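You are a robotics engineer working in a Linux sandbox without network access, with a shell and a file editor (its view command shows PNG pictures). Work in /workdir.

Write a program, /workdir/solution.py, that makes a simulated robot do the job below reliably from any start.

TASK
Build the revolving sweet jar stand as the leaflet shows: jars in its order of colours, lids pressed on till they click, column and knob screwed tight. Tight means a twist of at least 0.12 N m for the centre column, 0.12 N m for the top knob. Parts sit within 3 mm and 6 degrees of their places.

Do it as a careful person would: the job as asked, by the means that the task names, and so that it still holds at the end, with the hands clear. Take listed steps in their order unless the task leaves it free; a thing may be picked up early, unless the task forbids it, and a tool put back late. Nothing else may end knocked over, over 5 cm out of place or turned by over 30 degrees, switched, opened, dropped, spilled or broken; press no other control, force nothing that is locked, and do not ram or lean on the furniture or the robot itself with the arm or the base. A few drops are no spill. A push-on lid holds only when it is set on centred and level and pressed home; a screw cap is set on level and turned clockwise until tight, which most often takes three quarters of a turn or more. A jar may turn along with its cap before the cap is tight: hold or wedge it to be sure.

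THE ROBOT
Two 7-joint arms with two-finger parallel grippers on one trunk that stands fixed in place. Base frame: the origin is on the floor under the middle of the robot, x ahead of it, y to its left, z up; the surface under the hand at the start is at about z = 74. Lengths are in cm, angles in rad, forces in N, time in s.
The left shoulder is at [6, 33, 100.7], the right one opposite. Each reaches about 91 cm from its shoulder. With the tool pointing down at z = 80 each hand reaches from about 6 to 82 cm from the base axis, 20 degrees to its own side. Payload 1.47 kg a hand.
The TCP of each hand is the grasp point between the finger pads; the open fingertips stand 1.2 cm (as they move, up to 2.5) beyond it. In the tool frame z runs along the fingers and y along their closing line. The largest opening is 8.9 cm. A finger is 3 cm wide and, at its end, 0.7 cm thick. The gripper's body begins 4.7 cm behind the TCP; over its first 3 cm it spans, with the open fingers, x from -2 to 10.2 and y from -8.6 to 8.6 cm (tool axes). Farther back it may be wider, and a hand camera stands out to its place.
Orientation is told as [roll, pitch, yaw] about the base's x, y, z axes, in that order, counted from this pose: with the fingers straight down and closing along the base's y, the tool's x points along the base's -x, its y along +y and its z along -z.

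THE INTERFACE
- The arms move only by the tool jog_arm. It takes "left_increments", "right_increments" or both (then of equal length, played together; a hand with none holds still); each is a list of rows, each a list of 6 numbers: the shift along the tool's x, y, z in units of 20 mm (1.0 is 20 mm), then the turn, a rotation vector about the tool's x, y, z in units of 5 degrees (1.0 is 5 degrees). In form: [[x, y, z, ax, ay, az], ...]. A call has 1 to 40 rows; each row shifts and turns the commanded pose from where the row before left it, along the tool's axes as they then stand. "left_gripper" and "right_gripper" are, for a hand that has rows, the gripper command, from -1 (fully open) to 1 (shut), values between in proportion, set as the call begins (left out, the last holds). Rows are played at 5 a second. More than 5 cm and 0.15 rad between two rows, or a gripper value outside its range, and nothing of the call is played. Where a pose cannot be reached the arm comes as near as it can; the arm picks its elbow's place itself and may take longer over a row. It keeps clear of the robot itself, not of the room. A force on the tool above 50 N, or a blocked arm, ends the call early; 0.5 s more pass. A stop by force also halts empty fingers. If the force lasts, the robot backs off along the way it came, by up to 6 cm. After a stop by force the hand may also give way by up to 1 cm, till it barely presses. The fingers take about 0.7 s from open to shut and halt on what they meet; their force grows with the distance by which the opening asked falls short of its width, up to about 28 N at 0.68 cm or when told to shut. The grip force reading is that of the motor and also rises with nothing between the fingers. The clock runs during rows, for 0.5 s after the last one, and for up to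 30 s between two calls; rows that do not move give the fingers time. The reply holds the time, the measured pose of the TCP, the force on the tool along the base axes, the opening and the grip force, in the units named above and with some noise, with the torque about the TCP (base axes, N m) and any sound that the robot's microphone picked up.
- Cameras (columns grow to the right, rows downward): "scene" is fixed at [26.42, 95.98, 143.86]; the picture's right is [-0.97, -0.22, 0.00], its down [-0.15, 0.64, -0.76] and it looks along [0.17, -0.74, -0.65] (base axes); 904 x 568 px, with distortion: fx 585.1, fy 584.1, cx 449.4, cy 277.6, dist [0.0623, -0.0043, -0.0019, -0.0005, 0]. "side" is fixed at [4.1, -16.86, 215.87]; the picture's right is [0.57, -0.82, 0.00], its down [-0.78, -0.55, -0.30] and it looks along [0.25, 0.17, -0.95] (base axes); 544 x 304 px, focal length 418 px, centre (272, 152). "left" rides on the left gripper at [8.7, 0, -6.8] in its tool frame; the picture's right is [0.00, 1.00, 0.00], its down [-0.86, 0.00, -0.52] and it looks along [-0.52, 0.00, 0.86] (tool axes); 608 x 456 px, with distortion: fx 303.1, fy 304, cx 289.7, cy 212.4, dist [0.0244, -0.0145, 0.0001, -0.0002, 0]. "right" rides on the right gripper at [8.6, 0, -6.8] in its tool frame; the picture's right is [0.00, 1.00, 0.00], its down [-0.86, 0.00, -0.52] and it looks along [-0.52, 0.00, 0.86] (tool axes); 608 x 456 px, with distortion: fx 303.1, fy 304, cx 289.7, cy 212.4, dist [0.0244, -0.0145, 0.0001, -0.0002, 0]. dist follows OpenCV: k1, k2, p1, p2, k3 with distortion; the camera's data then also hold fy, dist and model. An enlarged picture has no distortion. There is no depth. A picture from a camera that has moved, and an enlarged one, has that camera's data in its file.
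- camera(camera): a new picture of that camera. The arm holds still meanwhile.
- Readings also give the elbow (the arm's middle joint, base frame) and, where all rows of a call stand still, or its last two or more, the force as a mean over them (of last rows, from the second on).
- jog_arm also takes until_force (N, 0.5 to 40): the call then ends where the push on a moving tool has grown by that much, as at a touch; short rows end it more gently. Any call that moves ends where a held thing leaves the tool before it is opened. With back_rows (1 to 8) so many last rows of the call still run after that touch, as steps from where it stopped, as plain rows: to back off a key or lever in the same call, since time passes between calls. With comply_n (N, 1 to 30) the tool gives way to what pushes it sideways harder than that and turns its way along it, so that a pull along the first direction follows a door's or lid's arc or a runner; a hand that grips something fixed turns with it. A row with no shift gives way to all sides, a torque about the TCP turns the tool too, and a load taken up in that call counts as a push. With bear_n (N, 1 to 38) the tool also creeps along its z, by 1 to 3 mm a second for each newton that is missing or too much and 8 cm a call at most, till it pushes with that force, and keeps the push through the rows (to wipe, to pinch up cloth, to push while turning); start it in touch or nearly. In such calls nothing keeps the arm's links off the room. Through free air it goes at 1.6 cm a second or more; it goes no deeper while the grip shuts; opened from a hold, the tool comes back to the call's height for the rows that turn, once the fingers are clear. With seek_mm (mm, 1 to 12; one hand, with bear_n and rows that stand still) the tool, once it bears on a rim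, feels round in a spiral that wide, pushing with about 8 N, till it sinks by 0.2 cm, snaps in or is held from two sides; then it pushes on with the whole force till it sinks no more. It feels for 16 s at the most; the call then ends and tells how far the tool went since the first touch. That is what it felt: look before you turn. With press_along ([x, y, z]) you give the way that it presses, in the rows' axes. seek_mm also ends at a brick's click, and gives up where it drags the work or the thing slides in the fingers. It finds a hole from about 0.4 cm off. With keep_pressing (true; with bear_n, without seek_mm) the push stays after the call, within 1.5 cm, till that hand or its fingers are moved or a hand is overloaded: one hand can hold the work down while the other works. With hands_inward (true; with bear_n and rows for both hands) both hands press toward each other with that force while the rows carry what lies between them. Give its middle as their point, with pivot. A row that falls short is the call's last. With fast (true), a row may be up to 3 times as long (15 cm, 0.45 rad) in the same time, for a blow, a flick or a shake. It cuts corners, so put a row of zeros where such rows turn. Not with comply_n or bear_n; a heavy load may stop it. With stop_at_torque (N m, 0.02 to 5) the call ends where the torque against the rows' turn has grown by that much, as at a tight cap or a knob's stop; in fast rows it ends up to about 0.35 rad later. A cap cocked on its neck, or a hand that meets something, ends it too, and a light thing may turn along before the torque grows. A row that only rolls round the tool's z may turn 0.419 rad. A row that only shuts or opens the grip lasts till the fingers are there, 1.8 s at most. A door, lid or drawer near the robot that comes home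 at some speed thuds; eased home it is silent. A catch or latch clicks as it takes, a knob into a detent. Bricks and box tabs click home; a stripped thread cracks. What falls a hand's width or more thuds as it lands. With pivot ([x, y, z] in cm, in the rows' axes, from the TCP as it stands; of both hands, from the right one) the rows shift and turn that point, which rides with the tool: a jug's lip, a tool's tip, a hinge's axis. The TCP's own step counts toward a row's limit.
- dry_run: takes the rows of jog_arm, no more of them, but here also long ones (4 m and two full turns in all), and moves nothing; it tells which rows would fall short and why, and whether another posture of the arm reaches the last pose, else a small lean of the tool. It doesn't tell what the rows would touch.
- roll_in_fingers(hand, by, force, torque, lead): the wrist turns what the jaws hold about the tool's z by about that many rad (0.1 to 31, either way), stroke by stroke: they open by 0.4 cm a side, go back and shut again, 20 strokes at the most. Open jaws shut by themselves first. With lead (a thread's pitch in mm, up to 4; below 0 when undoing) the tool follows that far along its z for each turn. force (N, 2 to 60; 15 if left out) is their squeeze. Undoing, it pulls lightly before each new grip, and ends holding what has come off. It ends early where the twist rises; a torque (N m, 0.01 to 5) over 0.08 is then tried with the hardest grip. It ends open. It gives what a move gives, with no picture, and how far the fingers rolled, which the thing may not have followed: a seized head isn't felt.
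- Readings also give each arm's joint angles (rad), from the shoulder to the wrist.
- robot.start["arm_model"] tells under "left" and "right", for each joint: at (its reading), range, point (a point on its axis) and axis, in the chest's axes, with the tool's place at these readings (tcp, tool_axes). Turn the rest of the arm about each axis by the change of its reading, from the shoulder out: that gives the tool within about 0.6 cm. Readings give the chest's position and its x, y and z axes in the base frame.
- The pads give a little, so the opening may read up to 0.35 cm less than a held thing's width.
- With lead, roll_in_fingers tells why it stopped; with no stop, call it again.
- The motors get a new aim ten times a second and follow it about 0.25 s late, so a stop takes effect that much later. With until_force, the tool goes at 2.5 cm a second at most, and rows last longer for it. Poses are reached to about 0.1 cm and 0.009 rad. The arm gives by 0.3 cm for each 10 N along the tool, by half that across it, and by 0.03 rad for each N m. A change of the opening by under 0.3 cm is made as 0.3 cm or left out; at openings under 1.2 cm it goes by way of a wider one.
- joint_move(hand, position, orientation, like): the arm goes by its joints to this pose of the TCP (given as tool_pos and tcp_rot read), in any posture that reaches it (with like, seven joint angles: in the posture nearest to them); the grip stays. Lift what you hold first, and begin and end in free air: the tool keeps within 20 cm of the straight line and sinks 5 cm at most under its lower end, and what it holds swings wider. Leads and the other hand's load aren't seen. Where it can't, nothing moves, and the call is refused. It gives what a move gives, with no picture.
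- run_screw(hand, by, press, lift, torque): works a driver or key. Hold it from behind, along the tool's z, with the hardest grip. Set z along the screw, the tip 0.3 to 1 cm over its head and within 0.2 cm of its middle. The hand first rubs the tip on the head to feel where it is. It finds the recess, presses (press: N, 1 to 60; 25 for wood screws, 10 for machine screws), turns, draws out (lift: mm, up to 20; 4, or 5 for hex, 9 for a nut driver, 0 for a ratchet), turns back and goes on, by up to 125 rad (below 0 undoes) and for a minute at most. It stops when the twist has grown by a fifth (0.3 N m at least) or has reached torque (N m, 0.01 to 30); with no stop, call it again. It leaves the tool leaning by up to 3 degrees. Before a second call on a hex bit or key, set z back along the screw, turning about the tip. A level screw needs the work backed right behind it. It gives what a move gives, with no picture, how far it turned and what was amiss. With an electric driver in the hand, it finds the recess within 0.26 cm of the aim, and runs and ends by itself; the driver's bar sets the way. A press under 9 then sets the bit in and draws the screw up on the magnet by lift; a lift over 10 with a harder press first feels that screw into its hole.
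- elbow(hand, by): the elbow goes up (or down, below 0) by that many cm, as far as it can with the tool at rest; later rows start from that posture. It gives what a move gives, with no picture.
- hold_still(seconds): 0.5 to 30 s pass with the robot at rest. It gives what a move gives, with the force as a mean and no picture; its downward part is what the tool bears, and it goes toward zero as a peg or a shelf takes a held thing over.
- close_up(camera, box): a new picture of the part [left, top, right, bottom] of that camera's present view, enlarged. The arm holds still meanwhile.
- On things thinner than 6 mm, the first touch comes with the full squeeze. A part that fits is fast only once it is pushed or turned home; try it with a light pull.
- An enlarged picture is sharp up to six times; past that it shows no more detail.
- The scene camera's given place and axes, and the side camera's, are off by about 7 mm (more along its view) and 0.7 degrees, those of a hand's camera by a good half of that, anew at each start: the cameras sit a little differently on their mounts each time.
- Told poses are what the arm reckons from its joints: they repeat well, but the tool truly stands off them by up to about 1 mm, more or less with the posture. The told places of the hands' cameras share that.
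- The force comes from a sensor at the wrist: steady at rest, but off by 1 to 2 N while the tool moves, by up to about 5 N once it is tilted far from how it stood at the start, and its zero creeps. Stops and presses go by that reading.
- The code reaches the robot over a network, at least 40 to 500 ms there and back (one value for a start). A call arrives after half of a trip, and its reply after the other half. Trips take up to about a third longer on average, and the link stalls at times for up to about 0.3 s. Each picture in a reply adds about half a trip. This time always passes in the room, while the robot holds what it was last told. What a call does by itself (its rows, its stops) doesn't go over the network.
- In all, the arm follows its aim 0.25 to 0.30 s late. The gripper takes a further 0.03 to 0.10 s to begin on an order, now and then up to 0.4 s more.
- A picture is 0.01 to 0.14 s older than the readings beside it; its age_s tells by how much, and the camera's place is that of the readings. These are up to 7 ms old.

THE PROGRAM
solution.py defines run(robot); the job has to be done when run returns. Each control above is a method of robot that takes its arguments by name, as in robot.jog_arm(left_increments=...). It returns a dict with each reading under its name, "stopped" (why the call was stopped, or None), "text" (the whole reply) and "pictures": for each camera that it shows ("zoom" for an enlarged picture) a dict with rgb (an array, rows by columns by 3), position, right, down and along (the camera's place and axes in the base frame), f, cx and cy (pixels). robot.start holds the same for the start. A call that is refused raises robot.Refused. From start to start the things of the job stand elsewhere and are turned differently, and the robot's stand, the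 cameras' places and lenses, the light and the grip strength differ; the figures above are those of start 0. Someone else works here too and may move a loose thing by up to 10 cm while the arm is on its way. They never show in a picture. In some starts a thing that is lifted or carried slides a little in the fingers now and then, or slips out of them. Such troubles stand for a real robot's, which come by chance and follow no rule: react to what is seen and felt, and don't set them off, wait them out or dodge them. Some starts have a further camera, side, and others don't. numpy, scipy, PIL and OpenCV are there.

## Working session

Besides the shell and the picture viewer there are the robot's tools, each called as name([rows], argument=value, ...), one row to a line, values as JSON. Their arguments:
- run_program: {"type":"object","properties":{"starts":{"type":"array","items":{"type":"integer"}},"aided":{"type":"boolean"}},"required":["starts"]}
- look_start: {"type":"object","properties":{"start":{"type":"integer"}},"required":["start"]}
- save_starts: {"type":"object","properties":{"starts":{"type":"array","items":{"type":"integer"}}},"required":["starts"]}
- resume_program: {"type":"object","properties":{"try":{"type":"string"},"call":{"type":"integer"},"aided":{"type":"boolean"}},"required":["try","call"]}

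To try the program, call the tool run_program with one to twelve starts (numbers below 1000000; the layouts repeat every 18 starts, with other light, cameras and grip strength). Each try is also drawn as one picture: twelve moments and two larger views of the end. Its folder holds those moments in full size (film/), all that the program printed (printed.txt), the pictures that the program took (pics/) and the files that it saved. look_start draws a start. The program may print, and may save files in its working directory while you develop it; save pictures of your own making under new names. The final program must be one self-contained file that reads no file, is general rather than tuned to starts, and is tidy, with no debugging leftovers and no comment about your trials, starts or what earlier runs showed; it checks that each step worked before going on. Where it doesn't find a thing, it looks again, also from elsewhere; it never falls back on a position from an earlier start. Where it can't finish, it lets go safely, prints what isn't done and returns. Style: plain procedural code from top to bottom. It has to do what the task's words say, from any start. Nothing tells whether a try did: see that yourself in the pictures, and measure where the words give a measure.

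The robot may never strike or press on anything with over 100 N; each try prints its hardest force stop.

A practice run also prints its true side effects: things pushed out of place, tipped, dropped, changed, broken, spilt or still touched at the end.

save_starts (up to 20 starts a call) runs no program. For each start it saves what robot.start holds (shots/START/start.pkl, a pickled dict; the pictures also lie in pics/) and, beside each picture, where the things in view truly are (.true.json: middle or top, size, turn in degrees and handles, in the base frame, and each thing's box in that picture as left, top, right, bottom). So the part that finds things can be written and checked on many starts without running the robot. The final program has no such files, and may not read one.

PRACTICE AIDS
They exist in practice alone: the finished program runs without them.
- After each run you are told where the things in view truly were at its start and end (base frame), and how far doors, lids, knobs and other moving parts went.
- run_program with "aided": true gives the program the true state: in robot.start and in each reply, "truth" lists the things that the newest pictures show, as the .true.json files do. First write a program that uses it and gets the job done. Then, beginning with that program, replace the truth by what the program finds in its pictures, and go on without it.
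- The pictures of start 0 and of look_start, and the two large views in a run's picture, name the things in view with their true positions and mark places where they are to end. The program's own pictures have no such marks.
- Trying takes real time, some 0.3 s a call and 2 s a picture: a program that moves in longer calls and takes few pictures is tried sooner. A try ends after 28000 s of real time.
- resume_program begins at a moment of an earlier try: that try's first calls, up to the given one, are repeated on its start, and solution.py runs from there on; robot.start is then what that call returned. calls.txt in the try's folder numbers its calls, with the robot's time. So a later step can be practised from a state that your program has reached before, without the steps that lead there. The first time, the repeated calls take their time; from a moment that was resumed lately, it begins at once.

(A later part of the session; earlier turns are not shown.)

```bash
cd /workdir; cat src/c_vision.py
```

```text
# ---------------------------------------------------------------- pictures

def picture_axes(picture):
    u, _, vt = np.linalg.svd(np.array([picture['right'], picture['down'], picture['along']]))
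    return u @ vt


def plain_view(picture):
    """A picture without distortion, with its camera's told place."""
    rgb = np.ascontiguousarray(picture['rgb'][..., :3])
    if 'dist' in picture:
        lens = np.array([[picture['f'], 0, picture['cx']], [0, picture['fy'], picture['cy']], [0, 0, 1]])
        square = lens.copy()
        square[1, 1] = picture['f']
        rgb = cv2.undistort(rgb, lens, np.array(picture['dist'], float), None, square)
    return dict(rgb=rgb, f=picture['f'], c=np.array([picture['cx'], picture['cy']]), slopes={},
                C=np.array(picture['position'], float), A=picture_axes(picture))


def nudged(view, offset):
    """The view with its camera shifted and turned, both along the camera's own axes."""
    return dict(view, C=view['C'] + offset[:3] @ view['A'], A=turn(offset[3:]).T @ view['A'])


def project(view, points):
    d = (points - view['C']) @ view['A'].T
    return view['f'] * d[..., :2] / np.maximum(d[..., 2:], 0.5) + view['c']


def hand_view(hand, picture):
    """A hand camera's picture with the corrected camera, the tool's pose and where the fingers hide things."""
    arm, view = S[hand], plain_view(picture)
    R = view['A'].T @ arm['mount axes']
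    p = view['C'] - R @ arm['mount']
    view = dict(nudged(view, arm['offset']), p=p, R=R, hand=hand)
    view['fingers'] = np.zeros(view['rgb'].shape[:2], np.uint8)
    for box in finger_boxes(gap(hand)):
        corners = project(view, p + box @ R.T)
        cv2.fillConvexPoly(view['fingers'], cv2.convexHull(np.round(corners).astype(np.int32)), 1)
    return view


def finger_boxes(opening):
    """Corners of boxes round the fingers and their links, in the tool frame."""
    y, tip = opening / 2, tip_length(opening)
    sizes = [(1.7, y - .08, y + .8, tip + .05, tip - 5.0), (1.1, y + .5, y + 1.5, tip - 1.3, tip - 5.0),
             (1.5, y + .1, y + 3.0, tip - 4.2, tip - 6.2), (1.5, y + .5, y + 4.4, tip - 5.6, tip - 7.5)]
    return [np.array([(x, side * v, z) for x in (-w, w) for v in (y0, y1) for z in (z0, z1)])
            for w, y0, y1, z0, z1 in sizes for side in (1, -1)]


def look(hand, points=None, margin=0.0):
    """A new picture of a hand's camera: all of it, or enlarged to show these points and a margin."""
    if points is None:
        return hand_view(hand, S['robot'].camera(camera=hand)['pictures'][hand])
    arm = S[hand]
    p, R = pose(hand)
    camera = nudged(dict(arm['lens'], C=p + R @ arm['mount'], A=arm['mount axes'] @ R.T), arm['offset'])
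    pixels = project(camera, points)
    pad = margin * camera['f'] / np.linalg.norm(points.mean(0) - camera['C'])
    low, high = pixels.min(0) - pad, pixels.max(0) + pad
    frame = arm['lens']['size']
    size = frame * np.clip(((high - low) / frame).max(), 0.2, 0.98)
    corner = np.clip((low + high - size) / 2, 0, frame - size)
    box = [int(v) for v in (*corner, *(corner + size))]
    return hand_view(hand, S['robot'].close_up(camera=hand, box=box)['pictures']['zoom'])


def slopes(view, blur):
    """Gradients of brightness and hue, and the size that grain alone gives them."""
    if blur not in view['slopes']:
        logs = np.log(view['rgb'].astype(np.float32) + 12)
        tones = np.dstack([logs.mean(2), 2 * (logs[..., 0] - logs[..., 1]), 2 * (logs[..., 1] - logs[..., 2])])
        tones = cv2.GaussianBlur(tones, (0, 0), blur)
        gx, gy = (cv2.Sobel(tones, -1, i, 1 - i) * (blur * 2.5 / 8) for i in (1, 0))
        grain = float(np.percentile(np.linalg.norm(gx[::4, ::4], axis=2), 40))
        view['slopes'][blur] = gx, gy, max(grain, 0.008)
    return view['slopes'][blur]


def edge_weight(slope, grain):
    return np.clip((slope - 1.5 * grain) / (slope + 1.5 * grain + 0.03), 0, 1)


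def image_normals(view, points, tangents):
    pixels = project(view, points)
    along = unit(project(view, points + 0.01 * tangents) - pixels)
    return pixels, np.stack([along[:, 1], -along[:, 0]], 1)


def find_edges(view, points, tangents, reach):
    """For each model point the nearest clear edge across it: pixel, normal and weight."""
    gx, gy, grain = slopes(view, 1.2)
    pixels, normals = image_normals(view, points, tangents)
    steps = np.arange(-reach, reach + 0.1, 0.5)
    grid = (pixels[:, None] + steps[None, :, None] * normals[:, None]).astype(np.float32)
    gx, gy = (cv2.remap(g, grid, None, cv2.INTER_LINEAR) for g in (gx, gy))
    slope = np.linalg.norm(gx * normals[:, None, :1] + gy * normals[:, None, 1:], axis=2)
    askew = np.linalg.norm(gx * normals[:, None, 1:] - gy * normals[:, None, :1], axis=2)
    square = np.clip(1.4 - 2 * (askew - grain) / (slope + 1e-6), 0, 1)
    inner = slope[:, 1:-1]
    merit = ((inner > slope[:, :-2]) & (inner >= slope[:, 2:])) * square[:, 1:-1]
    merit = merit * edge_weight(inner, grain) * np.exp(-0.5 * (steps[1:-1] / (0.6 * reach)) ** 2)
    rows, best = np.arange(len(points)), merit.argmax(1) + 1
    a, b, c = (slope[rows, best + k] for k in (-1, 0, 1))
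    weights = np.where(merit.max(1) > 0, edge_weight(b, grain) * square[rows, best], 0)
    offsets = np.where(weights > 0, steps[best] + 0.25 * (a - c) / np.minimum(a - 2 * b + c, -1e-6), 0)
    return pixels + offsets[:, None] * normals, normals, weights


def edge_maps(view, blur):
    """How clear an edge each pixel has, for eight directions of its normal."""
    key = ('maps', blur)
    if key not in view['slopes']:
        gx, gy, grain = slopes(view, blur)
        xx, xy, yy = (gx * gx).sum(2), (gx * gy).sum(2), (gy * gy).sum(2)
        maps = []
        for angle in np.arange(8) * np.pi / 8:
            c, s = np.float32(np.cos(angle)), np.float32(np.sin(angle))
            across = np.sqrt(np.maximum(c * c * xx + 2 * c * s * xy + s * s * yy, 0))
            along = np.sqrt(np.maximum(s * s * xx - 2 * c * s * xy + c * c * yy, 0))
            maps.append(edge_weight(across, grain) * np.clip(1 - along / (across + 1e-6), 0, 1))
        view['slopes'][key] = np.array(maps)
    return view['slopes'][key]


def best_shift(view, points, tangents, reach, blur):
    """The shift in pixels, up to `reach`, that lays the model best on the picture's edges, and its merit."""
    maps, reach = edge_maps(view, blur), int(np.ceil(reach))
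    pixels, normals = image_normals(view, points, tangents)
    bins = np.round(np.arctan2(normals[:, 1], normals[:, 0]) * 8 / np.pi).astype(int) % 8
    total = np.zeros((2 * reach + 1, 2 * reach + 1), np.float32)
    rows, cols = maps.shape[1:]
    for (u, v), k in zip(np.round(pixels).astype(int) - reach, bins):
        u0, v0, u1, v1 = max(u, 0), max(v, 0), min(u + 2 * reach + 1, cols), min(v + 2 * reach + 1, rows)
        if u1 > u0 and v1 > v0:
            total[v0 - v:v1 - v, u0 - u:u1 - u] += maps[k, v0:v1, u0:u1]
    v, u = np.unravel_index(total.argmax(), total.shape)
    return np.array([u - reach, v - reach], float), float(total.max()) / len(points)


def hidden_by(part, points, eye):
    """Which of these points the part hides from the eye."""
    shape = SHAPES[part['kind']]
    if 'section' not in shape:
        corners = np.array(shape['profile']) * 100
        section = np.zeros((int(corners[:, 1].max()) + 3, int(corners[:, 0].max()) + 3), np.uint8)
        cv2.fillPoly(section, [np.round(corners + [0, 1]).astype(np.int32)], 1)
        shape['section'] = cv2.erode(section, np.ones((9, 9), np.uint8))
    section = shape['section']
    points, eye = (points - part['o']) @ part['R'], (eye - part['o']) @ part['R']
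    rays, half = unit(eye - points), np.array([section.shape[1], 0, section.shape[0] / 2]) / 100
    hidden = np.linalg.norm(np.cross(half * EZ - points, rays), axis=1) < np.linalg.norm(half)
    steps = np.r_[np.arange(0.05, 1, 0.05), np.arange(1, 26, 0.15)]
    path = points[hidden, None] + steps[None, :, None] * rays[hidden, None]
    r = np.minimum(np.hypot(path[..., 0], path[..., 1]) * 100 + 0.5, section.shape[1] - 1).astype(int)
    z = np.clip(path[..., 2] * 100 + 1.5, 0, section.shape[0] - 1).astype(int)
    hidden[hidden] = section[z, r].any(1)
    return hidden


def edges_of(part, eye):
    """Points and tangents of a part's edges as seen from the eye, hidden or not, in the base frame."""
    shape, eye = SHAPES[part['kind']], (eye - part['o']) @ part['R']
    if not upright(part):
        shape = shape.get('fallen', shape)
    curves = [circle(r, z, int(16 + 22 * r ** 0.75)) for r, z in shape['circles']]
    curves += [circle(r, z, 48, middle) for middle in ring_offsets(part['kind']) for r, z in RING_CIRCLES]
    for r0, z0, r1, z1 in shape['sides']:
        cosine = (r0 + (r1 - r0) / (z1 - z0) * (eye[2] - z0)) / max(np.hypot(eye[0], eye[1]), 1e-6)
        if abs(cosine) < 0.9:
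            for side in (1, -1):
                out = heading(bearing_of(eye) + side * np.arccos(cosine))
                curves.append(segment(r0 * out + z0 * EZ, r1 * out + z1 * EZ, int(3 + 4 * (z1 - z0))))
    points, tangents = joined(curves)
    return part['o'] + points @ part['R'].T, tangents @ part['R'].T


def outline(view, part, others=()):
    """Those edges of a part and its riders that this view can show."""
    points, tangents = joined([edges_of(piece, view['C']) for piece in pieces(part)])
    pixels = np.round(project(view, points)).astype(int)
    keep = ((pixels >= 4) & (pixels < np.array(view['rgb'].shape[1::-1]) - 4)).all(1)
    keep[keep] = view['fingers'][pixels[keep, 1], pixels[keep, 0]] == 0
    for body in [piece for whole in (part, *others) for piece in pieces(whole)]:
        keep[keep] = ~hidden_by(body, points[keep], view['C'])
    return points[keep], tangents[keep]


def fit(view, part, shifts, turns=(), span=1.0, swing=0.0, others=(), pivot=None):
    """Lays a part's edges on the picture.

    shifts and turns are the ways in which the part may have moved, each as long as it is likely to be.
    The first two shifts are searched `span` far, the first turn `swing` far. The result tells how many
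    of its edge points were found (hits), and their share of those in view (score).
    """
    shifts, turns = np.array(shifts, float), np.array(turns, float).reshape(-1, 3)
    pivot = middle_of(part) if pivot is None else pivot

    def moved(points, x):
        return (points - pivot) @ turn(x[len(shifts):] @ turns).T + pivot + x[:len(shifts)] @ shifts

    def placed(x):
        return dict(part, o=moved(part['o'], x), R=turn(x[len(shifts):] @ turns) @ part['R'])

    x = np.zeros(len(shifts) + len(turns))
    scale = view['f'] / np.linalg.norm(middle_of(part) - view['C'])
    points, tangents = outline(view, part, others)
    if len(points) < 15:
        return dict(part, score=0.0, hits=0.0)
    if swing:
        angles = np.linspace(-swing, swing, 2 * int(swing / 0.03) + 1)
        merits = [best_shift(view, (points - pivot) @ Q.T + pivot, tangents @ Q.T, min(span, 0.5) * scale, 2.5)[1]
                  for Q in turn(np.outer(angles, unit(turns[0])))]
        x[len(shifts)] = angles[np.argmax(merits)] / np.linalg.norm(turns[0])
    for reach, blur in ((span * scale, 2.5), (min(span, 0.4) * scale, 1.2), (9, 0), (6, 0), (4, 0), (3, 0), (3, 0)):
        points, tangents = outline(view, placed(x), others)
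        if len(points) < 15:
            return dict(part, score=0.0, hits=0.0)
        if blur:
            middle = points.mean(0)
            per_shift = (project(view, middle + 0.01 * shifts[:2]) - project(view, middle)).T / 0.01
            x[:2] += np.linalg.lstsq(per_shift, best_shift(view, points, tangents, reach, blur)[0], rcond=None)[0]
            continue
        edges, normals, weights = find_edges(view, points, tangents, reach)
        rest = (points - pivot - x[:len(shifts)] @ shifts) @ turn(x[len(shifts):] @ turns) + pivot

        def misses(x):
            return ((project(view, moved(rest, x)) - edges) * normals).sum(1)

        x = least_squares(lambda x: np.r_[weights * misses(x), x], x, loss='soft_l1', f_scale=reach / 4,
                          max_nfev=12).x
    hits = float(np.sum(np.minimum(weights / 0.3, 1) * (np.abs(misses(x)) < 1.5)))
    return dict(placed(x), score=hits / len(points), hits=hits)


def calibrate(hand):
    """Finds how a hand's camera truly sits on its mount, from the edges of the open fingers."""
    arm = S[hand]
    wide = S['robot'].camera(camera=hand)['pictures'][hand]
    size = np.array(wide['rgb'].shape[1::-1], float)
    arm['lens'] = dict(f=wide['f'], c=np.array([wide['cx'], wide['cy']]), size=size)
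    p, R = pose(hand)
    fingers = []
    for side, (left, right) in ((-1, (0.03, 0.46)), (1, (0.52, 0.95))):
        box = [int(v) for v in np.array([left, 0.5, right, 0.93]) * np.tile(size, 2)]
        view = plain_view(S['robot'].close_up(camera=hand, box=box)['pictures']['zoom'])
        view.update(C=(view['C'] - p) @ R, A=view['A'] @ R)
        flip = np.array([1, side, 1])
        fingers.append((view, *joined([segment(flip * a, flip * b, n) for a, b, n in FINGER_EDGES])))
    arm['mount'], arm['mount axes'] = view['C'], view['A']

    def refined(offset, targets):
        def misses(offset):
            return np.concatenate([w * ((project(nudged(view, offset), points) - edges) * normals).sum(1)
                                   for (view, points, _), (edges, normals, w) in zip(fingers, targets)])
        usual = np.array([0.3, 0.3, 0.5, 0.005, 0.005, 0.005])
        offset = least_squares(lambda x: np.r_[misses(x), 0.25 * x / usual], offset, loss='soft_l1',
                               f_scale=0.4, x_scale=usual, max_nfev=20).x
        return offset, misses(offset)

    tries = []
    for depth in (0.0, -0.8, 0.8):
        offset, targets = np.array([0, 0, depth, 0, 0, 0.0]), []
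        for view, points, tangents in fingers:
            view = nudged(view, offset)
            pixels, normals = image_normals(view, points, tangents)
            targets.append((pixels + best_shift(dark_only(view), points, tangents, 110, 2.5)[0], normals, 1.0))
        offset, _ = refined(offset, targets)
        for reach in (12, 8, 5, 3, 3):
            targets = [find_edges(nudged(dark_only(view), offset), points, tangents, reach)
                       for view, points, tangents in fingers]
            offset, misses = refined(offset, targets)
        seen = np.concatenate([w for _, _, w in targets]) > 0.4
        tries.append((float(np.mean(seen & (np.abs(misses) < 0.5))), offset))
    score, arm['offset'] = max(tries, key=lambda t: t[0])
    return score


def dark_only(view):
    """The view in grey with all that is light made even, so that the black fingers stand out."""
    if 'dark' not in view['slopes']:
        grey = view['rgb'].max(2)
        level = 0.8 * np.percentile(grey, 75)
        view['slopes']['dark'] = np.dstack([np.minimum(grey, level).astype(np.uint8)] * 3), {}
    rgb, cache = view['slopes']['dark']
    return dict(view, rgb=rgb, slopes=cache)
```

```bash
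cd /workdir; cat src/c_vision2.py src/d_motion.py
```

```text
# ---------------------------------------------------------------- finding things on the table

def tones_of(rgb):
    """A picture's hues and brightness, in logarithms."""
    logs = cv2.GaussianBlur(np.log(rgb.astype(np.float32) + 8), (0, 0), 1.0)
    return logs[..., :2] - logs[..., 1:], logs.mean(2)


def laid_flat(view):
    """The picture as it lies on the table round the camera: spots, tones, hues and where it shows anything."""
    if 'flat' not in view['slopes']:
        steps = np.arange(-44, 44, CELL)
        x, y = np.meshgrid(round(view['C'][0]) + steps, round(view['C'][1]) + steps)
        spots = np.dstack([x, y, 0 * x + S['table']])
        pixels = project(view, spots).astype(np.float32)
        rgb = cv2.remap(view['rgb'], pixels, None, cv2.INTER_LINEAR)
        hidden = cv2.remap(view['fingers'] | (view['rgb'].max(2) == 0), pixels, None, cv2.INTER_NEAREST, borderValue=1)
        shown = cv2.dilate(hidden, disc(0.6)) == 0
        hues, light = tones_of(rgb)
        arm = S[view['hand']]
        if 'table hue' not in arm:
            arm['table hue'] = commonest_hue(hues[shown & (np.hypot(x - x.mean(), y - y.mean()) < 30)])
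        hues -= arm['table hue']
        bare = shown & (np.linalg.norm(hues, axis=2) < 0.09)
        light -= np.median(light[bare]) if bare.any() else 0
        view['slopes']['flat'] = dict(spots=spots, rgb=rgb, slopes={}, shown=shown, hues=hues, light=light,
                                      bare=bare & (light > -0.7))
    return view['slopes']['flat']


def commonest_hue(hues):
    counts, *edges = np.histogram2d(*hues.T, bins=100, range=[(-1, 1), (-1, 1)])
    peak = np.unravel_index(cv2.GaussianBlur(counts, (0, 0), 1.5).argmax(), counts.shape)
    peak = np.array([edges[0][peak[0]], edges[1][peak[1]]])
    return np.median(hues[np.linalg.norm(hues - peak, axis=1) < 0.08], axis=0)


def disc(radius, hole=-1.0):
    steps = np.arange(-int(radius / CELL), int(radius / CELL) + 1) * CELL
    distance = np.hypot(*np.meshgrid(steps, steps))
    return ((distance <= radius) & (distance > hole)).astype(np.uint8)


def share(mask, kernel):
    return cv2.filter2D(mask.astype(np.float32), -1, kernel / np.float32(kernel.sum()))


def coloured(hues, colour):
    """Where hues, counted from the table's, are this colour."""
    if colour == 'white':
        return np.linalg.norm(hues - HUES[colour], axis=2) < 0.12
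    names = [name for name in HUES if name != 'white']
    along = hues @ unit(np.array([HUES[name] for name in names])).T
    return (along.argmax(2) == names.index(colour)) & (along.max(2) > (0.4 if colour in ('blue', 'purple') else 0.25))


def colour_match(view, part):
    """How well a screw's coloured body covers its colour in the picture, from 0 to 1."""
    key = ('colour', part['colour'])
    if key not in view['slopes']:
        hues = tones_of(view['rgb'])[0] - S[view['hand']]['table hue']
        view['slopes'][key] = coloured(hues, part['colour']).astype(np.uint8)
    mask = view['slopes'][key]
    rims = [part['o'] + circle(r, z, 16)[0] @ part['R'].T for r, z in SHAPES[part['kind']]['profile'] if r > 0.6]
    body, near = np.zeros_like(mask), np.zeros_like(mask)
    for pair in zip(rims, rims[1:]):
        cv2.fillConvexPoly(body, cv2.convexHull(np.round(project(view, np.vstack(pair))).astype(np.int32)), 1)
    middle = np.mean(rims, axis=(0, 1))
    size = 1.6 * telling_height(part) * view['f'] / np.linalg.norm(middle - view['C'])
    cv2.circle(near, [int(v) for v in project(view, middle)], int(size), 1, -1)
    return np.count_nonzero(body & mask) / max(np.count_nonzero(body | (near & mask)), 1)


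def roundness(flat, radius):
    """For each spot, how much of a circle of this radius round it lies on edges."""
    gx, gy, grain = slopes(flat, 1.2)
    xx, xy, yy = (gx * gx).sum(2), (gx * gy).sum(2), (gy * gy).sum(2)
    weight = edge_weight(np.sqrt(xx + yy), grain) * flat['shown'] / (xx + yy + 1e-9)
    steps = np.arange(-int(radius / CELL) - 3, int(radius / CELL) + 4) * CELL
    x, y = np.meshgrid(steps, steps)
    ring = np.exp(-0.5 * ((np.hypot(x, y) - radius) / (0.7 * CELL)) ** 2)
    angle = 2 * np.arctan2(y, x)
    return (cv2.filter2D(weight * (xx - yy), -1, ring * np.cos(angle) / ring.sum())
            + cv2.filter2D(weight * 2 * xy, -1, ring * np.sin(angle) / ring.sum()))


def likely_spots(view, kind, colour):
    """Spots on the table, as the camera sees them, that look like this part, each with its merit."""
    flat, shape, above = laid_flat(view), SHAPES[kind], view['C'][2] - S['table']
    radius, height = shape['patch'][:2] if colour else shape['circles'][0]
    radius *= above / (above - height)
    if colour:
        mask = flat['shown'] & coloured(flat['hues'], colour)
        merit = (share(mask, disc(radius)) - share(mask, disc(radius + 2.5, radius + 1))) / shape['patch'][2]
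    else:
        merit = 1.5 * roundness(flat, radius)
    around = disc(radius + 2.5, radius + 0.7)
    merit *= share(flat['bare'], around) > np.maximum(0.35 * share(flat['shown'], around), 0.15)
    merit, found = cv2.GaussianBlur(merit, (0, 0), 2.0 if colour else 0.5), []
    while merit.max() > 0.4 and len(found) < 14:
        row, col = np.unravel_index(merit.argmax(), merit.shape)
        found.append((float(merit[row, col]), flat['spots'][row, col]))
        cv2.circle(merit, (int(col), int(row)), int(radius / CELL), 0, -1)
    return found


def postures(part):
    """The ways in which a part may rest. Apart from the two screws, only a part that was lost can have fallen over."""
    kind = part['kind']
    if 'rings' in SHAPES[kind]:
        return [turn(EZ * a) for a in np.arange(12) * np.pi / 6 / SHAPES[kind]['rings'][0]]
    if kind in THREAD_TURN or not upright(part) or (kind in FALLEN and part['name'] in S['last seen']):
        return [UPRIGHT] + [tilted_axes(a, tilt) for a in np.arange(20) * np.pi / 10 for tilt in FALLEN[kind]['tilts']]
    return [UPRIGHT]


def fit_resting(view, part, span, others=()):
    turns = [0.15 * EZ] if 'rings' in SHAPES[part['kind']] or not upright(part) else []
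    return fit(view, part, [EX, EY], turns, span, others=others)


def telling_height(part):
    """Where on its axis the colour or the circle lies by which a part is spotted."""
    shape = SHAPES[part['kind']]
    return shape['patch'][1] if part['colour'] else shape['circles'][0][1]


def likeliest(view, fits):
    """The best of several fits of one part. The shiny screws are judged by their colour as well as their edges."""
    return max(fits, key=lambda part: part['score'] + (part['kind'] in THREAD_TURN and colour_match(view, part)))


def recognise(view, part, spot):
    """The part in the posture that fits best where the camera sees it in line with this spot."""
    height, guesses = telling_height(part), []
    for R in postures(part):
        guess = resting(part, R, spot, height)
        level = guess['o'][2] + R[2, 2] * height
        guess = resting(part, R, view['C'] + (spot - view['C']) * (level - view['C'][2]) / (spot[2] - view['C'][2]), height)
        points, tangents = outline(view, guess)
        if len(points) >= 15:
            reach = 0.8 * view['f'] / np.linalg.norm(spot - view['C'])
            guesses.append((best_shift(view, points, tangents, reach, 1.2)[1], guess))
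    guesses = [guess for _, guess in sorted(guesses, key=lambda g: -g[0])[:5]]
    return likeliest(view, [fit_resting(view, guess, 0.8) for guess in guesses] or [dict(part, score=0.0)])


def on_leaflet(part):
    """Whether the part would stand where the leaflet is: then it is one of its drawings."""
    tall = S['leaflet'][S['leaflet'][:, 3] > S['table'] + 7]
    return bool((np.linalg.norm(tall[:, :2] - middle_of(part)[:2], axis=1) < 1.5).any())


def spot_missing(views):
    """Looks through these pictures for all parts whose places are not known."""
    things, sightings = S['things'], {}
    for name, kind, colour in PARTS:
        if name in things or name in S['used']:
            continue
        if (kind, colour) not in sightings:
            found = []
            for view in views:
                for merit, spot in likely_spots(view, kind, colour):
                    part = recognise(view, thing(kind, spot, name=name, colour=colour), spot)
                    slant = apart(spot, view['C']) / (view['C'][2] - S['table'])
                    if part['score'] > (0.36 if colour else 0.58 if upright(part) else 0.75) and not on_leaflet(part):
                        found.append(dict(part, merit=part['score'] + 0.5 * min(merit, 1) - 0.15 * slant))
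            sightings[kind, colour] = sorted(found, key=lambda part: -part['merit'])
        wrong = [part for part in S['mistakes'] if part['kind'] == kind]
        for part in sightings[kind, colour]:
            if not any(overlap(part, other) for other in things.values()) and sum(overlap(part, w) for w in wrong) < 2:
                things[name] = dict(part, name=name)
                break


def spot_leaflet(views):
    """Posts that enclose what is paper-white and stands behind the parts, leaning back from the robot."""
    x, y = np.meshgrid(np.arange(40, 105, 1.0), np.arange(-50, 95, 1.0))
    paper, bare = np.zeros(x.shape, bool), np.zeros(x.shape, bool)
    for view in views:
        flat = laid_flat(view)
        cells = ((np.dstack([x, y]) - flat['spots'][0, 0, :2]) / CELL).astype(np.float32)
        white = flat['shown'] & coloured(flat['hues'], 'white') & (flat['light'] > -0.6)
        paper |= cv2.remap(share(white, disc(1.5)), cells, None, cv2.INTER_NEAREST) > 0.5
        bare |= cv2.remap(share(flat['bare'], disc(1.5)), cells, None, cv2.INTER_NEAREST) > 0.6
    for part in S['things'].values():
        bare |= np.hypot(x - part['o'][0], y - part['o'][1]) < radius_of(part['kind']) + 1.5
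    paper = cv2.morphologyEx((paper & ~bare).astype(np.uint8), cv2.MORPH_CLOSE, np.ones((5, 5), np.uint8))
    paper = cv2.morphologyEx(paper, cv2.MORPH_OPEN, np.ones((7, 7), np.uint8))
    depth = np.cumsum(paper, axis=1)
    keep = (paper > 0) & (depth < 22) & (x % 2 == 0) & (y % 2 == 0)
    return np.column_stack([x[keep], y[keep], 0 * x[keep] + 1.4, S['table'] + np.minimum(2.0 * depth[keep], 28)])


# ---------------------------------------------------------------- moving

def act(control, **arguments):
    S['reply'] = getattr(S['robot'], control)(**arguments)
    S['clicked'] = S['clicked'] or 'snap' in str(S['reply'].get('heard'))
    return S['reply']


def pose(hand):
    angles = S['reply'][hand + '_tcp_rot']
    return np.array(S['reply'][hand + '_tool_pos'], float), Rotation.from_euler('xyz', angles).as_matrix() @ TOOL_DOWN


def gap(hand):
    return S['reply'][hand + '_finger_gap']


def force(hand):
    return np.array(S['reply'][hand + '_force'], float)


def load(hand):
    """The part in the hand, where it is now."""
    return out_of_frame(S[hand]['load'], *pose(hand))


def aim(hand):
    """The pose last commanded, which the next rows start from; the measured one where they differ."""
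    p, R = pose(hand)
    told_p, told_R = S[hand].get('aim', (p, R))
    if np.linalg.norm(p - told_p) > 0.07 or np.linalg.norm(turn_between(R, told_R)) > 0.007:
        return p, R
    return told_p, told_R


def line(start, end, step):
    """Poses evenly spaced from after `start` to `end`."""
    (pa, Ra), (pb, Rb) = start, end
    swing = turn_between(Ra, Rb)
    count = int(max(1, np.ceil(np.linalg.norm(pb - pa) / step), np.ceil(np.linalg.norm(swing) / 0.14)))
    return [(pa + (pb - pa) * t, turn(swing * t) @ Ra) for t in np.arange(1, count + 1) / count]


def rows_for(start, poses):
    return [[float(v) for v in (*((pb - pa) @ Ra / 2), *(turn_between(Ra, Rb) @ Ra / np.radians(5)))]
            for (pa, Ra), (pb, Rb) in zip([start, *poses], poses)]


def follow(hand, poses, opening=None, **options):
    """Plays these poses, a row each. Returns why it stopped, or None."""
    if opening is not None:
        options[hand + '_gripper'] = float(np.clip(1 - 2 * opening / FULL_GAP, -1, 1))
    rows, stopped = rows_for(aim(hand), poses), None
    while rows and not stopped:
        stopped = act('jog_arm', **{hand + '_increments': rows[:40]}, **options)['stopped']
        rows = rows[40:]
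    S[hand]['aim'] = poses[-1]
    if S[hand]['load'] and gap(hand) < S[hand]['load']['width'] - 0.6:
        part, S[hand]['load'] = load(hand), None
        lose(part)
        raise Trouble(f"the {part['name']} slipped out of the fingers")
    return stopped


def move(hand, p, R=None, step=2.0, **options):
    start = aim(hand)
    return follow(hand, line(start, (p, start[1] if R is None else R), step), **options)


def shift(hand, by, **options):
    return move(hand, aim(hand)[0] + by, **options)


def set_fingers(hand, opening):
    follow(hand, [aim(hand)], opening=opening)


# ---------------------------------------------------------------- reach and room

def dot(a, b):
    return (a * b).sum(-1, keepdims=True)


def arm_shape(hand, p, R):
    """For one or many tool poses, with the elbow up: the wrist, the elbow, the wrist's bend and its roll."""
    axis, shoulder = R[..., 2], S[hand]['shoulder']
    wrist = flange = p - WRIST_LENGTH * axis
    for _ in range(3):
        span = np.clip(np.linalg.norm(wrist - shoulder, axis=-1, keepdims=True), 8, UPPER_ARM + FOREARM)
        along = unit(wrist - shoulder)
        up = unit(EZ - along * along[..., 2:])
        ahead = (UPPER_ARM ** 2 - FOREARM ** 2 + span ** 2) / (2 * span)
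        elbow = shoulder + ahead * along + np.sqrt(np.maximum(UPPER_ARM ** 2 - ahead ** 2, 0)) * up
        link = unit(wrist - elbow)
        link = unit(link + FOREARM_DROOP * np.cross(np.cross(up, along), link))
        out = unit(link - axis * dot(link, axis))
        wrist = flange - WRIST_OFFSET * out
    roll = np.arctan2(dot(np.cross(R[..., 0], out), axis), dot(out, R[..., 0]))[..., 0]
    bend = np.arccos(np.clip(dot(link, axis), -1, 1))[..., 0]
    return wrist, elbow, bend, roll if hand == 'left' else -roll


def strain(hand, p, R):
    """How near tool poses come to the arm's limits: 0 at ease, 1 at a limit."""
    wrist, _, bend, roll = arm_shape(hand, p, R)
    span = np.linalg.norm(wrist - S[hand]['shoulder'], axis=-1)
    return np.max([(span - 58) / 5.8, (23 - span) / 6, (np.abs(roll) - 1.2) / 1.5, (0.8 - bend) / 0.45, 0 * span], axis=0)


def finger_balls(opening):
    """Balls (x, y, z, radius) in the tool frame round the fingers."""
    y, tip = opening / 2, tip_length(opening)
    half = np.array([(x, y + .35, tip - back, .4) for x in (-1.1, 0, 1.1) for back in (.4, 1.4, 2.6, 3.8)]
                    + [(0, y + .7, tip - back, .9) for back in (2.2, 3.6)])
    return np.vstack([half, half * [1, -1, 1, 1]])


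def body_balls(opening):
    """The same for the fingers' links, the gripper's body, its camera and the box on its back."""
    y, tip = opening / 2, tip_length(opening)
    half = np.array([(0, y + 1.6, tip - 5.6, 1.8), (0, y + 2.8, tip - 7.6, 2.1), (0, 2.5, -7, 2.3), (0, 2.5, -11.5, 4),
                     (0, 4, -15.5, 1.6), (9.6, 1.2, -6.9, 2.2), (9.6, 3.5, -6.9, 2.2), (-4, .5, -9.2, 1.5),
                     (-4, .5, -11.3, 1.5)])
    return np.vstack([half, half * [1, -1, 1, 1], [(6, 0, -10.5, 3), (0, 0, -16, 4.6), (0, 0, -21, 5), (0, 0, -26, 5.6)]])


def obstacles(*without):
    return np.vstack([S['leaflet'], *[posts(part) for name, part in S['things'].items() if name not in without]])


def placed_balls(balls, p, R):
    middles = p[:, None] + np.einsum('nij,bj->nbi', R, balls[:, :3])
    return np.dstack([middles, np.tile(balls[:, 3], (len(p), 1))])


def lowest(balls):
    return (balls[..., 2] - balls[..., 3]).min(-1) - S['table']


def room(hand, p, R, opening, around, carried=None, floor=0.0):
    """For many tool poses, the least distance from the arm and what it carries to the posts `around`.

    The table counts as well: for the gripper's body as it is, and for everything at the height `floor`.
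    """
    p, R = np.array(p), np.array(R)
    body = placed_balls(body_balls(opening), p, R)
    wrist, elbow, _, _ = arm_shape(hand, p, R)
    links = np.stack([np.column_stack([wrist + t * (elbow - wrist), 6 + 0 * p[:, 0]]) for t in (0, .2, .4, .6)], 1)
    ends = finger_balls(opening)
    if carried:
        ends = np.vstack([ends, np.pad(hull_points(carried), ((0, 0), (0, 1)))])
    balls = np.hstack([body, links, placed_balls(ends, p, R)])
    least = np.minimum(lowest(balls) - floor if floor else np.inf, lowest(body))
    for n, each in enumerate(balls):
        near = around[((around[:, :2] > each[:, :2].min(0) - 16) & (around[:, :2] < each[:, :2].max(0) + 16)).all(1)]
        beside = np.linalg.norm(each[:, None, :2] - near[:, :2], axis=2) - near[:, 2]
        over = each[:, 2:3] - near[:, 3]
        least[n] = (np.hypot(np.maximum(beside, 0), np.maximum(over, 0)) - each[:, 3:]).min(initial=least[n])
    return least


def into_reach(hand, p, R):
    """The position drawn in toward the shoulder as far as the arm's length demands."""
    shoulder = S[hand]['shoulder']
    while np.linalg.norm(arm_shape(hand, p, R)[0] - shoulder) > 63.8 and apart(p, shoulder) > 30:
        p = p - 0.3 * heading(bearing_of(p - shoulder))
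    return p


def sweep(hand, end):
    """Poses to `end` on an arc round the shoulder, turning whichever way the last joint allows."""
    (pa, Ra), (pb, Rb), shoulder = aim(hand), end, S[hand]['shoulder']
    a, b = (np.array([apart(p, shoulder), bearing_of(p - shoulder), p[2]]) for p in (pa, pb))
    _, _, z, w = Rotation.from_matrix(Rb @ Ra.T).as_quat()
    short = wrap(2 * np.arctan2(z, w))
    lean = turn_between(Ra, turn(-short * EZ) @ Rb)
    ways = []
    for yaw in (short, short - np.sign(short) * 2 * np.pi):
        count = int(2 + max(np.linalg.norm(pb - pa) / 2.5, (abs(yaw) + np.linalg.norm(lean)) / 0.135))
        t = np.linspace(0, 1, count)[:, None]
        p = np.array([shoulder * [1, 1, 0] + r * heading(angle) + z * EZ for r, angle, z in a + t * (b - a)])
        R = turn(t * yaw * EZ) @ turn(t * lean) @ Ra
        rolls = np.unwrap([S['reply'][hand + '_joint angles'][6], *arm_shape(hand, p, R)[3]])
        ways.append((abs(rolls[-1]), list(zip(p, R))))
    return min(ways, key=lambda way: way[0])[1]


def route(hand, end, opening):
    """The lowest way to `end` that keeps clear of everything known, or None."""
    start, path, around = aim(hand), sweep(hand, end), obstacles()
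    far = apart(start[0], end[0]) > 5 or np.linalg.norm(turn_between(start[1], end[1])) > 0.5

    def lifted(heights):
        return [(into_reach(hand, p + EZ * (height - p[2]), R), R) for (p, R), height in zip(path, heights)]

    def clearance(heights):
        return np.minimum(room(hand, *zip(*lifted(heights)), opening, around, S[hand]['load'], CRUISE * far), 2.5)

    low, clear = min(start[0][2], end[0][2]), []
    while not clear or (clear[-1].min() < 2.5 and low + 1.5 * len(clear) < S['table'] + 42):
        clear.append(clearance(np.full(len(path), low + 1.5 * len(clear))))
    needed = low + 1.5 * np.argmax(clear, axis=0)
    direct = [0, -1] if S[hand]['load'] else slice(None)
    needed[direct] = np.maximum(needed, [p[2] for p, _ in path])[direct]
    needed = np.max([np.r_[needed[1:], 0], needed, np.r_[0, needed[:-1]]], axis=0)
    heights = np.minimum(np.maximum.accumulate(needed), np.maximum.accumulate(needed[::-1])[::-1])
    ramp = 4.0 * np.abs(np.arange(len(path))[:, None] - np.arange(len(path)))
    heights = (heights - ramp).max(1)
    corners = [start, *lifted(heights)[:1], *lifted(heights), *lifted(heights)[-1:], end]
    poses = [step for a, b in zip(corners, corners[1:]) for step in line(a, b, 3.0)]
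    return poses if clearance(heights).min() > 0.8 else None


def within_reach(hand, poses):
    """Asks the robot whether its arm can follow these poses."""
    every = len(poses) // 39 + 1
    rows = rows_for(aim(hand), poses[::-every][::-1])
    return not any('fall short' in key for key in S['robot'].dry_run(**{hand + '_increments': rows}))


def raise_elbow(hand):
    drop = arm_shape(hand, *pose(hand))[1][2] - S['reply'][hand + '_elbow'][2]
    if drop > 4:
        act('elbow', hand=hand, by=float(drop))


def travel(hand, p, R, opening=None, below=0.0):
    """Takes the hand over all obstacles to a pose from which it can go on `below` straight down. Says if it did."""
    other = 'right' if hand == 'left' else 'left'
    if not S[other]['parked']:
        park(other)
    S[hand]['parked'] = False
    return go_to(hand, p, R, opening, below)


def go_to(hand, p, R, opening=None, below=0.0):
    raise_elbow(hand)
    poses = route(hand, (p, R), max(gap(hand), opening or 0))
    if poses is None or not within_reach(hand, poses + [(p - below * EZ, R)]):
        return False
    if follow(hand, poses, opening):
        shift(hand, 6 * EZ, until_force=20)
        raise Trouble(f'the {hand} arm was stopped on its way')
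    raise_elbow(hand)
    return np.linalg.norm(pose(hand)[0] - p) < 0.5 and np.linalg.norm(turn_between(pose(hand)[1], R)) < 0.04


def park(hand):
    """Takes the hand high up to its own side."""
    side = 0.5 if hand == 'left' else -0.5
    p = (S[hand]['shoulder'] + 36 * heading(side)) * [1, 1, 0] + (S['table'] + 36) * EZ
    S[hand]['parked'] = go_to(hand, p, tool_axes(2 * side))
```

```bash
cd /workdir; cat src/e_search.py src/f_handle.py
```

```text
# ---------------------------------------------------------------- knowing where things are

def lookouts(round_number):
    """Places (hand, position, camera's side) from which the hands see the whole table; other ones each round."""
    out, height = (0, 12, -6)[round_number], S['table'] + (34, 29, 31)[round_number]
    for hand, x, y in (('right', 40, -2), ('right', 42, 22), ('left', 38, 38), ('left', 42, 12), ('left', 42, -12)):
        side = (np.pi / 2 if hand == 'left' else -np.pi / 2) * (1, 0.5, 0.1)[round_number]
        yield hand, (S[hand]['shoulder'] + [x + out, y, 0]) * [1, 1, 0] + height * EZ, side


def view_from(hand, p, side):
    """The wide picture from this place in a list; the list is empty where the hand can't get there."""
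    R = tool_axes(side)
    if not travel(hand, into_reach(hand, p, R), R, None if S[hand]['load'] else FULL_GAP):
        return []
    if 'offset' not in S[hand] and not any(calibrate(hand) > 0.45 for _ in range(2)):
        del S[hand]['offset']
        return []
    return [look(hand)]


def survey():
    """Finds all parts, the leaflet, and the stretch of table that the parts lie on."""
    views = []
    for round_number in range(3):
        for lookout in lookouts(round_number):
            views += view_from(*lookout)
        spot_missing(views)
        S['leaflet'] = spot_leaflet(views)
        if len(S['things']) == len(PARTS):
            break
    if len(S['things']) < 3:
        raise DeadEnd('the parts were not found')
    hull = cv2.convexHull(np.array([part['o'][:2] for part in S['things'].values()], np.float32))
    grid = [(x, y) for x in np.arange(10.0, 90, 2) for y in np.arange(-60.0, 100, 2)]
    S['ground'] = np.array([(*spot, cv2.pointPolygonTest(hull, spot, True)) for spot in grid])


def lose(part):
    S['things'].pop(part['name'], None)
    S['last seen'].setdefault(part['name'], middle_of(part))


def doubt(part):
    """Forgets a part that is not as it seemed. A place that has misled twice is not believed again."""
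    S['mistakes'] = [*S['mistakes'][-9:], part]
    lose(part)


def seek(name):
    """Looks for a lost part near where it was, then all over the table. Says if its place is known."""
    places = []
    if name in S['last seen']:
        spot = S['last seen'][name]
        hand = 'left' if spot[1] > -8 else 'right'
        for side in bearing_of(spot - S[hand]['shoulder']) + np.array([1.5, -1.5]):
            places.append((hand, (spot + 4 * heading(side)) * [1, 1, 0] + (S['table'] + 27) * EZ, side))
    for place in places + [lookout for n in range(3) for lookout in lookouts(n)]:
        if name in S['things']:
            break
        spot_missing(view_from(*place))
    return name in S['things']


def find(name):
    """The part as last seen, or as found anew."""
    if seek(name) or (uncover(name) and seek(name)):
        return S['things'][name]
    raise DeadEnd(f'the {name} was not found')


def neighbours(part):
    return [other for name, other in S['things'].items() if name != part['name'] and apart(other['o'], part['o']) < 25]


def seen(part):
    """Whether enough of a part's edges were found."""
    return part['score'] > {'column': 0.32, 'knob': 0.32, 'lid': 0.5, 'bearing': 0.45}.get(part['kind'], 0.38)


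def inspect(hand, part):
    """A close look at a part on the table. Returns it as it is, or None where it is not there."""
    view = look(hand, hull_points(part), 2.5)
    found = fit_resting(view, part, 2.0, neighbours(part))
    for guess in (part, found) if part['kind'] in FALLEN and len(postures(part)) > 1 else ():
        middle = guess['o'] + telling_height(part) * guess['R'][:, 2]
        found = likeliest(view, [found, recognise(view, part, middle)])
    if not seen(found):
        doubt(part)
        return None
    S['things'][part['name']] = found
    return found


# ---------------------------------------------------------------- picking up and putting down

def grip_on(part, hand, side, lean=0.0, roll=0.0):
    """A way to take a part: the camera's side, the hand's lean, and its roll round a lying part."""
    if upright(part):
        width, tips = GRIPS[part['kind']]
        middle = spot = part['o'] + tips * EZ
    else:
        width = FALLEN[part['kind']]['width']
        middle = part['o'] + FALLEN[part['kind']]['along'] * part['R'][:, 2]
        spot = middle - (0.55 if roll else 0.9) * EZ
    R, tip, Q = tool_axes(side + lie_of(part), lean), tip_length(width) - 0.4, turn(roll * part['R'][:, 2])
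    p = spot - R @ [-1.1 * np.clip(lean / 0.8, -1, 1), 0, tip]
    p[2] = spot[2] + 0.4 + tip * np.cos(lean) + 1.1 * abs(np.sin(lean))
    lift = max(posts(part)[:, 3].max() - spot[2] + 2.5, 9.0 if 'carrier' in part['kind'] else 6.0)
    return dict(hand=hand, way=(side, lean, roll), p=middle + Q @ (p - middle), R=Q @ R, lift=lift,
                part=dict(part, R=Q @ part['R'], width=width), opening=width + (1.1 if roll else SLACK))


def lie_of(part):
    return 0.0 if upright(part) else bearing_of(part['R'][:, 2])


def costs(hand, poses, lift, opening, around, carried=None):
    """What it costs to go down into these poses from `lift` above; infinite where it can't be done."""
    p, R = (np.array(values) for values in zip(*poses))
    total = np.maximum(strain(hand, p, R), strain(hand, p + lift * EZ, R))
    can = total < 1
    total[~can] = np.inf
    if can.any():
        clear = room(hand, p[can], R[can], opening, around, carried)
        total[can] += np.where(clear > 0.4, 1.5 / np.clip(clear, 0.4, 4), np.inf)
    return total


def rated(grips, extra=0.0):
    """Those of these grips, all by one hand on one part, that can be done, each with its cost."""
    first = grips[0]
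    total = costs(first['hand'], [(grip['p'], grip['R']) for grip in grips], first['lift'], first['opening'],
                  obstacles(first['part']['name']))
    return [dict(grip, cost=cost + extra) for grip, cost in zip(grips, total) if np.isfinite(cost)]


def final_grips(part, hand='left'):
    """Grips straight from above on an upright part; on a lying one, those that can stand it up."""
    if upright(part):
        return rated([grip_on(part, hand, side) for side in np.arange(24) * np.pi / 12])
    return rated([grip_on(part, hand, np.pi * (lean > 0), lean) for lean in FALLEN[part['kind']]['leans']])


def all_grips(part):
    """Grips on a part, the best first. Each is `ready` for building, or tells at what `tilt` to set the part down."""
    if upright(part):
        grips = [dict(grip, ready=True, tilt=0.0) for grip in final_grips(part)]
        sides, rolls, tilt = np.arange(24) * np.pi / 12, (0,), 0.0
    else:
        grips = [dict(grip, ready=False, tilt=FALLEN[part['kind']]['righted'], cost=grip['cost'] + 0.5 * (hand == 'right'))
                 for hand in ('left', 'right') for grip in final_grips(part, hand)]
        sides, rolls, tilt = (0, np.pi), (0, .15, -.15, .3, -.3, .5, -.5), tilt_of(part)
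    for hand in ('left', 'right'):
        for roll in rolls:
            for lean in (0, .15, -.15, .3, -.3, .45, -.45, .65, .85):
                ways = rated([grip_on(part, hand, side, lean, roll) for side in sides], 2.5 + 3 * abs(lean) + 6 * abs(roll))
                grips += [dict(grip, ready=False, tilt=tilt) for grip in ways]
    for grip in grips:
        grip['cost'] += sum(np.linalg.norm(turn_between(R, grip['R'])) < 0.6 for R in S['failed grips'])
    return sorted(grips, key=lambda grip: grip['cost'])


def approach(name):
    """Brings a hand over the part and looks at it. Returns the grip, or None where it has to be planned anew."""
    part = find(name)
    for grip in all_grips(part)[:6]:
        if travel(grip['hand'], grip['p'] + grip['lift'] * EZ, grip['R'], grip['opening'], grip['lift']):
            break
        S['failed grips'].append(grip['R'])
    else:
        doubt(part)
        raise Trouble(f'no hand can get at the {name}')
    found = inspect(grip['hand'], part)
    if not found or apart(found['o'], part['o']) > 1.2 or found['R'][:, 2] @ part['R'][:, 2] < 0.99:
        return None
    return dict(grip, **grip_on(found, grip['hand'], *grip['way']))


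def pick_up(grip):
    hand, part = grip['hand'], grip['part']
    move(hand, grip['p'] + grip['lift'] * EZ, grip['R'])
    move(hand, grip['p'], step=0.5, until_force=5)
    reached = pose(hand)[0][2] < grip['p'][2] + 0.3
    if reached:
        set_fingers(hand, 0)
    widest = max(part['width'], GRIPS[part['kind']][0])
    if not (reached and part['width'] - 0.45 < gap(hand) < widest + 0.2):
        set_fingers(hand, grip['opening'])
        shift(hand, grip['lift'] * EZ)
        S['failed grips'].append(grip['R'])
        lose(part)
        raise Trouble(f"the {part['name']} was not where the fingers went")
    held = into_frame(S['things'].pop(part['name']) | part, *pose(hand))
    axis = held['R'][:, 2]
    held.update(o=held['o'] * [1, 0, 1], R=turn(np.cross(axis, axis * [1, 0, 1])) @ held['R'])
    S[hand]['load'] = held
    S['last seen'].pop(part['name'], None)
    first = look_at_load(hand, 0.5)
    S[hand]['look'] = first if seen(first) and alike(first, held, 0.35) else dict(held, score=1.0)
    if 'large carrier' in S['used']:
        out = (middle_of(part) - S['things']['foot']['o']) * [1, 1, 0]
        under_rim = radius_of('large carrier') + radius_of(part['kind']) + 0.7 - np.linalg.norm(out)
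        if under_rim > 0:
            shift(hand, 0.3 * EZ + under_rim * unit(out), step=0.4)
    shift(hand, 3 * EZ, step=1.0)


def look_at_load(hand, span):
    """The load as it looks in the hand's camera, in the tool frame."""
    part, R = load(hand), pose(hand)[1]
    view = look(hand, hull_points(part), 1.0)
    for swing in (0.0, 0.36):
        found = fit(view, part, [0.3 * R[:, 2], 0.03 * R[:, 1], 0.15 * R[:, 0]], [0.04 * R[:, 1]], span, swing)
        if seen(found):
            break
    return into_frame(found, *pose(hand))


def check_load(hand):
    """Sees how far the part has slid in the fingers since it was last looked at."""
    before, now = S[hand]['look'], look_at_load(hand, 1.2)
    if seen(before) and seen(now):
        S[hand]['load'] = out_of_frame(into_frame(S[hand]['load'], before['o'], before['R']), now['o'], now['R'])
        S[hand]['look'] = now


def pose_for(hand, part):
    """The tool pose that brings the load to where this part is."""
    held = S[hand]['load']
    R = part['R'] @ held['R'].T
    return part['o'] - R @ held['o'], R


def resting_places(hand, tilt):
    """Free places for the load, the best first: in good reach of the left hand and with room round them."""
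    part, around = load(hand), obstacles()
    size = max(radius_of(part['kind']), height_of(part['kind']) / 2 if tilt else 0)
    spots = S['ground'][S['ground'][:, 2] > size - 2, :2]
    free = (np.linalg.norm(spots[:, None] - around[:, :2], axis=2) - around[:, 2]).min(1) - size
    left, own, stand, way = (np.linalg.norm(spots - point[:2], axis=1) for point in
                             (S['left']['shoulder'], S[hand]['shoulder'], S['things']['foot']['o'], part['o']))
    cost = (np.clip(8 - free, 0, None) / 3 + np.clip(abs(left - 46) - 16, 0, None) / 2 + np.clip(own - 64, 0, None)
            + np.clip(SITE + 3 - stand, 0, None) / 2 + way / 80 + 99 * (free < 1.5))
    places = []
    while cost.min() < 99 and len(places) < 24 * 16:
        best = cost.argmin()
        there = [resting(part, turn(yaw * EZ) @ levelled(part, tilt), spots[best], height_of(part['kind']) / 2)
                 for yaw in np.arange(24) * np.pi / 12]
        more = costs(hand, [pose_for(hand, place) for place in there], 8.0, part['width'] + SLACK, around, S[hand]['load'])
        places += [(cost[best] + extra + abs(wrap(n * np.pi / 12)) / 10, place)
                   for n, (extra, place) in enumerate(zip(more, there))]
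        cost[np.linalg.norm(spots - spots[best], axis=1) < 5] = 99
    places = sorted([place for place in places if np.isfinite(place[0])], key=lambda place: place[0])[:60]
    if tilt > 1:
        places = [(cost + min([grip['cost'] for grip in final_grips(place)], default=20), place) for cost, place in places]
    return [place for _, place in sorted(places, key=lambda place: place[0])]


def lower(hand, part, beyond, entry=0.0):
    """Lowers the load to where this part is, slowly at the end and at the height `entry`.

    Says how high it stays; where it meets nothing down to `beyond` that place, minus infinity.
    """
    p, R = pose_for(hand, part)
    heights = [aim(hand)[0][2] - p[2]]
    while heights[-1] > -beyond or len(heights) < 2:
        slow = min(abs(heights[-1] - entry + 0.2), heights[-1]) < 1.0
        heights.append(heights[-1] - (0.2 if slow else 0.5))
    move(hand, p + heights[0] * EZ, R)
    touched = follow(hand, [(p + height * EZ, R) for height in heights[1:]], until_force=4)
    return load(hand)['o'][2] - part['o'][2] if touched else -np.inf


def ease_in(hand, seat, beyond, entry):
    """Lowers the load onto its seat; where it catches, it may slide or feel its way in. Says how high it stays."""
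    above = lower(hand, seat, beyond, entry)
    for way in (dict(comply_n=1.5), dict(comply_n=1.5), dict(seek_mm=4), dict(comply_n=1.5), None):
        if 0.25 < above < 1.8:  # it may be home, and only have slid down in the fingers
            check_load(hand)
            above = load(hand)['o'][2] - seat['o'][2]
        if above < 0.25 or above > entry + 1.2 or not way:
            return above
        follow(hand, [aim(hand)] * 6, bear_n=8, **way)
        shift(hand, 0.1 * EZ)
        part = load(hand)
        above = lower(hand, dict(part, o=np.r_[part['o'][:2], seat['o'][2]]), beyond)


def let_go(hand, rise):
    opening, S[hand]['load'] = gap(hand) + SLACK + 0.4, None
    set_fingers(hand, opening)
    shift(hand, rise * EZ)


def put_down(hand, tilt):
    """Sets the load on a free piece of table at this tilt."""
    taken = []
    for place in resting_places(hand, tilt)[::3]:
        p, R = pose_for(hand, place)
        if any(overlap(place, other) for other in taken) or not travel(hand, p + 3 * EZ, R, below=3):
            continue
        check_load(hand)
        place = resting(load(hand), levelled(load(hand), tilt), middle_of(place), height_of(place['kind']) / 2)
        if abs(lower(hand, place, 0.7)) < 0.7:
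            let_go(hand, max(posts(place)[:, 3].max() - p[2] + 5, 4))
            S['things'][place['name']] = place
            if 0 < tilt < 1:
                lose(place)
            return
        shift(hand, 4 * EZ)
        taken.append(place)
    raise Trouble(f"there is no free place for the {load(hand)['name']}")


def lift(name):
    """Picks a part up in the best way there is. Returns the grip."""
    for _ in range(5):
        grip = approach(name)
        if grip:
            pick_up(grip)
            return grip
    if name in S['things']:
        doubt(S['things'][name])
    raise Trouble(f'the {name} could not be made out')


def take(name):
    """Gets the part upright into the left hand, by way of standing it up or moving it nearer where need be."""
    for _ in range(6):
        grip = lift(name)
        if grip['ready']:
            return
        put_down(grip['hand'], grip['tilt'])
    raise Trouble(f'the {name} could not be taken')
```

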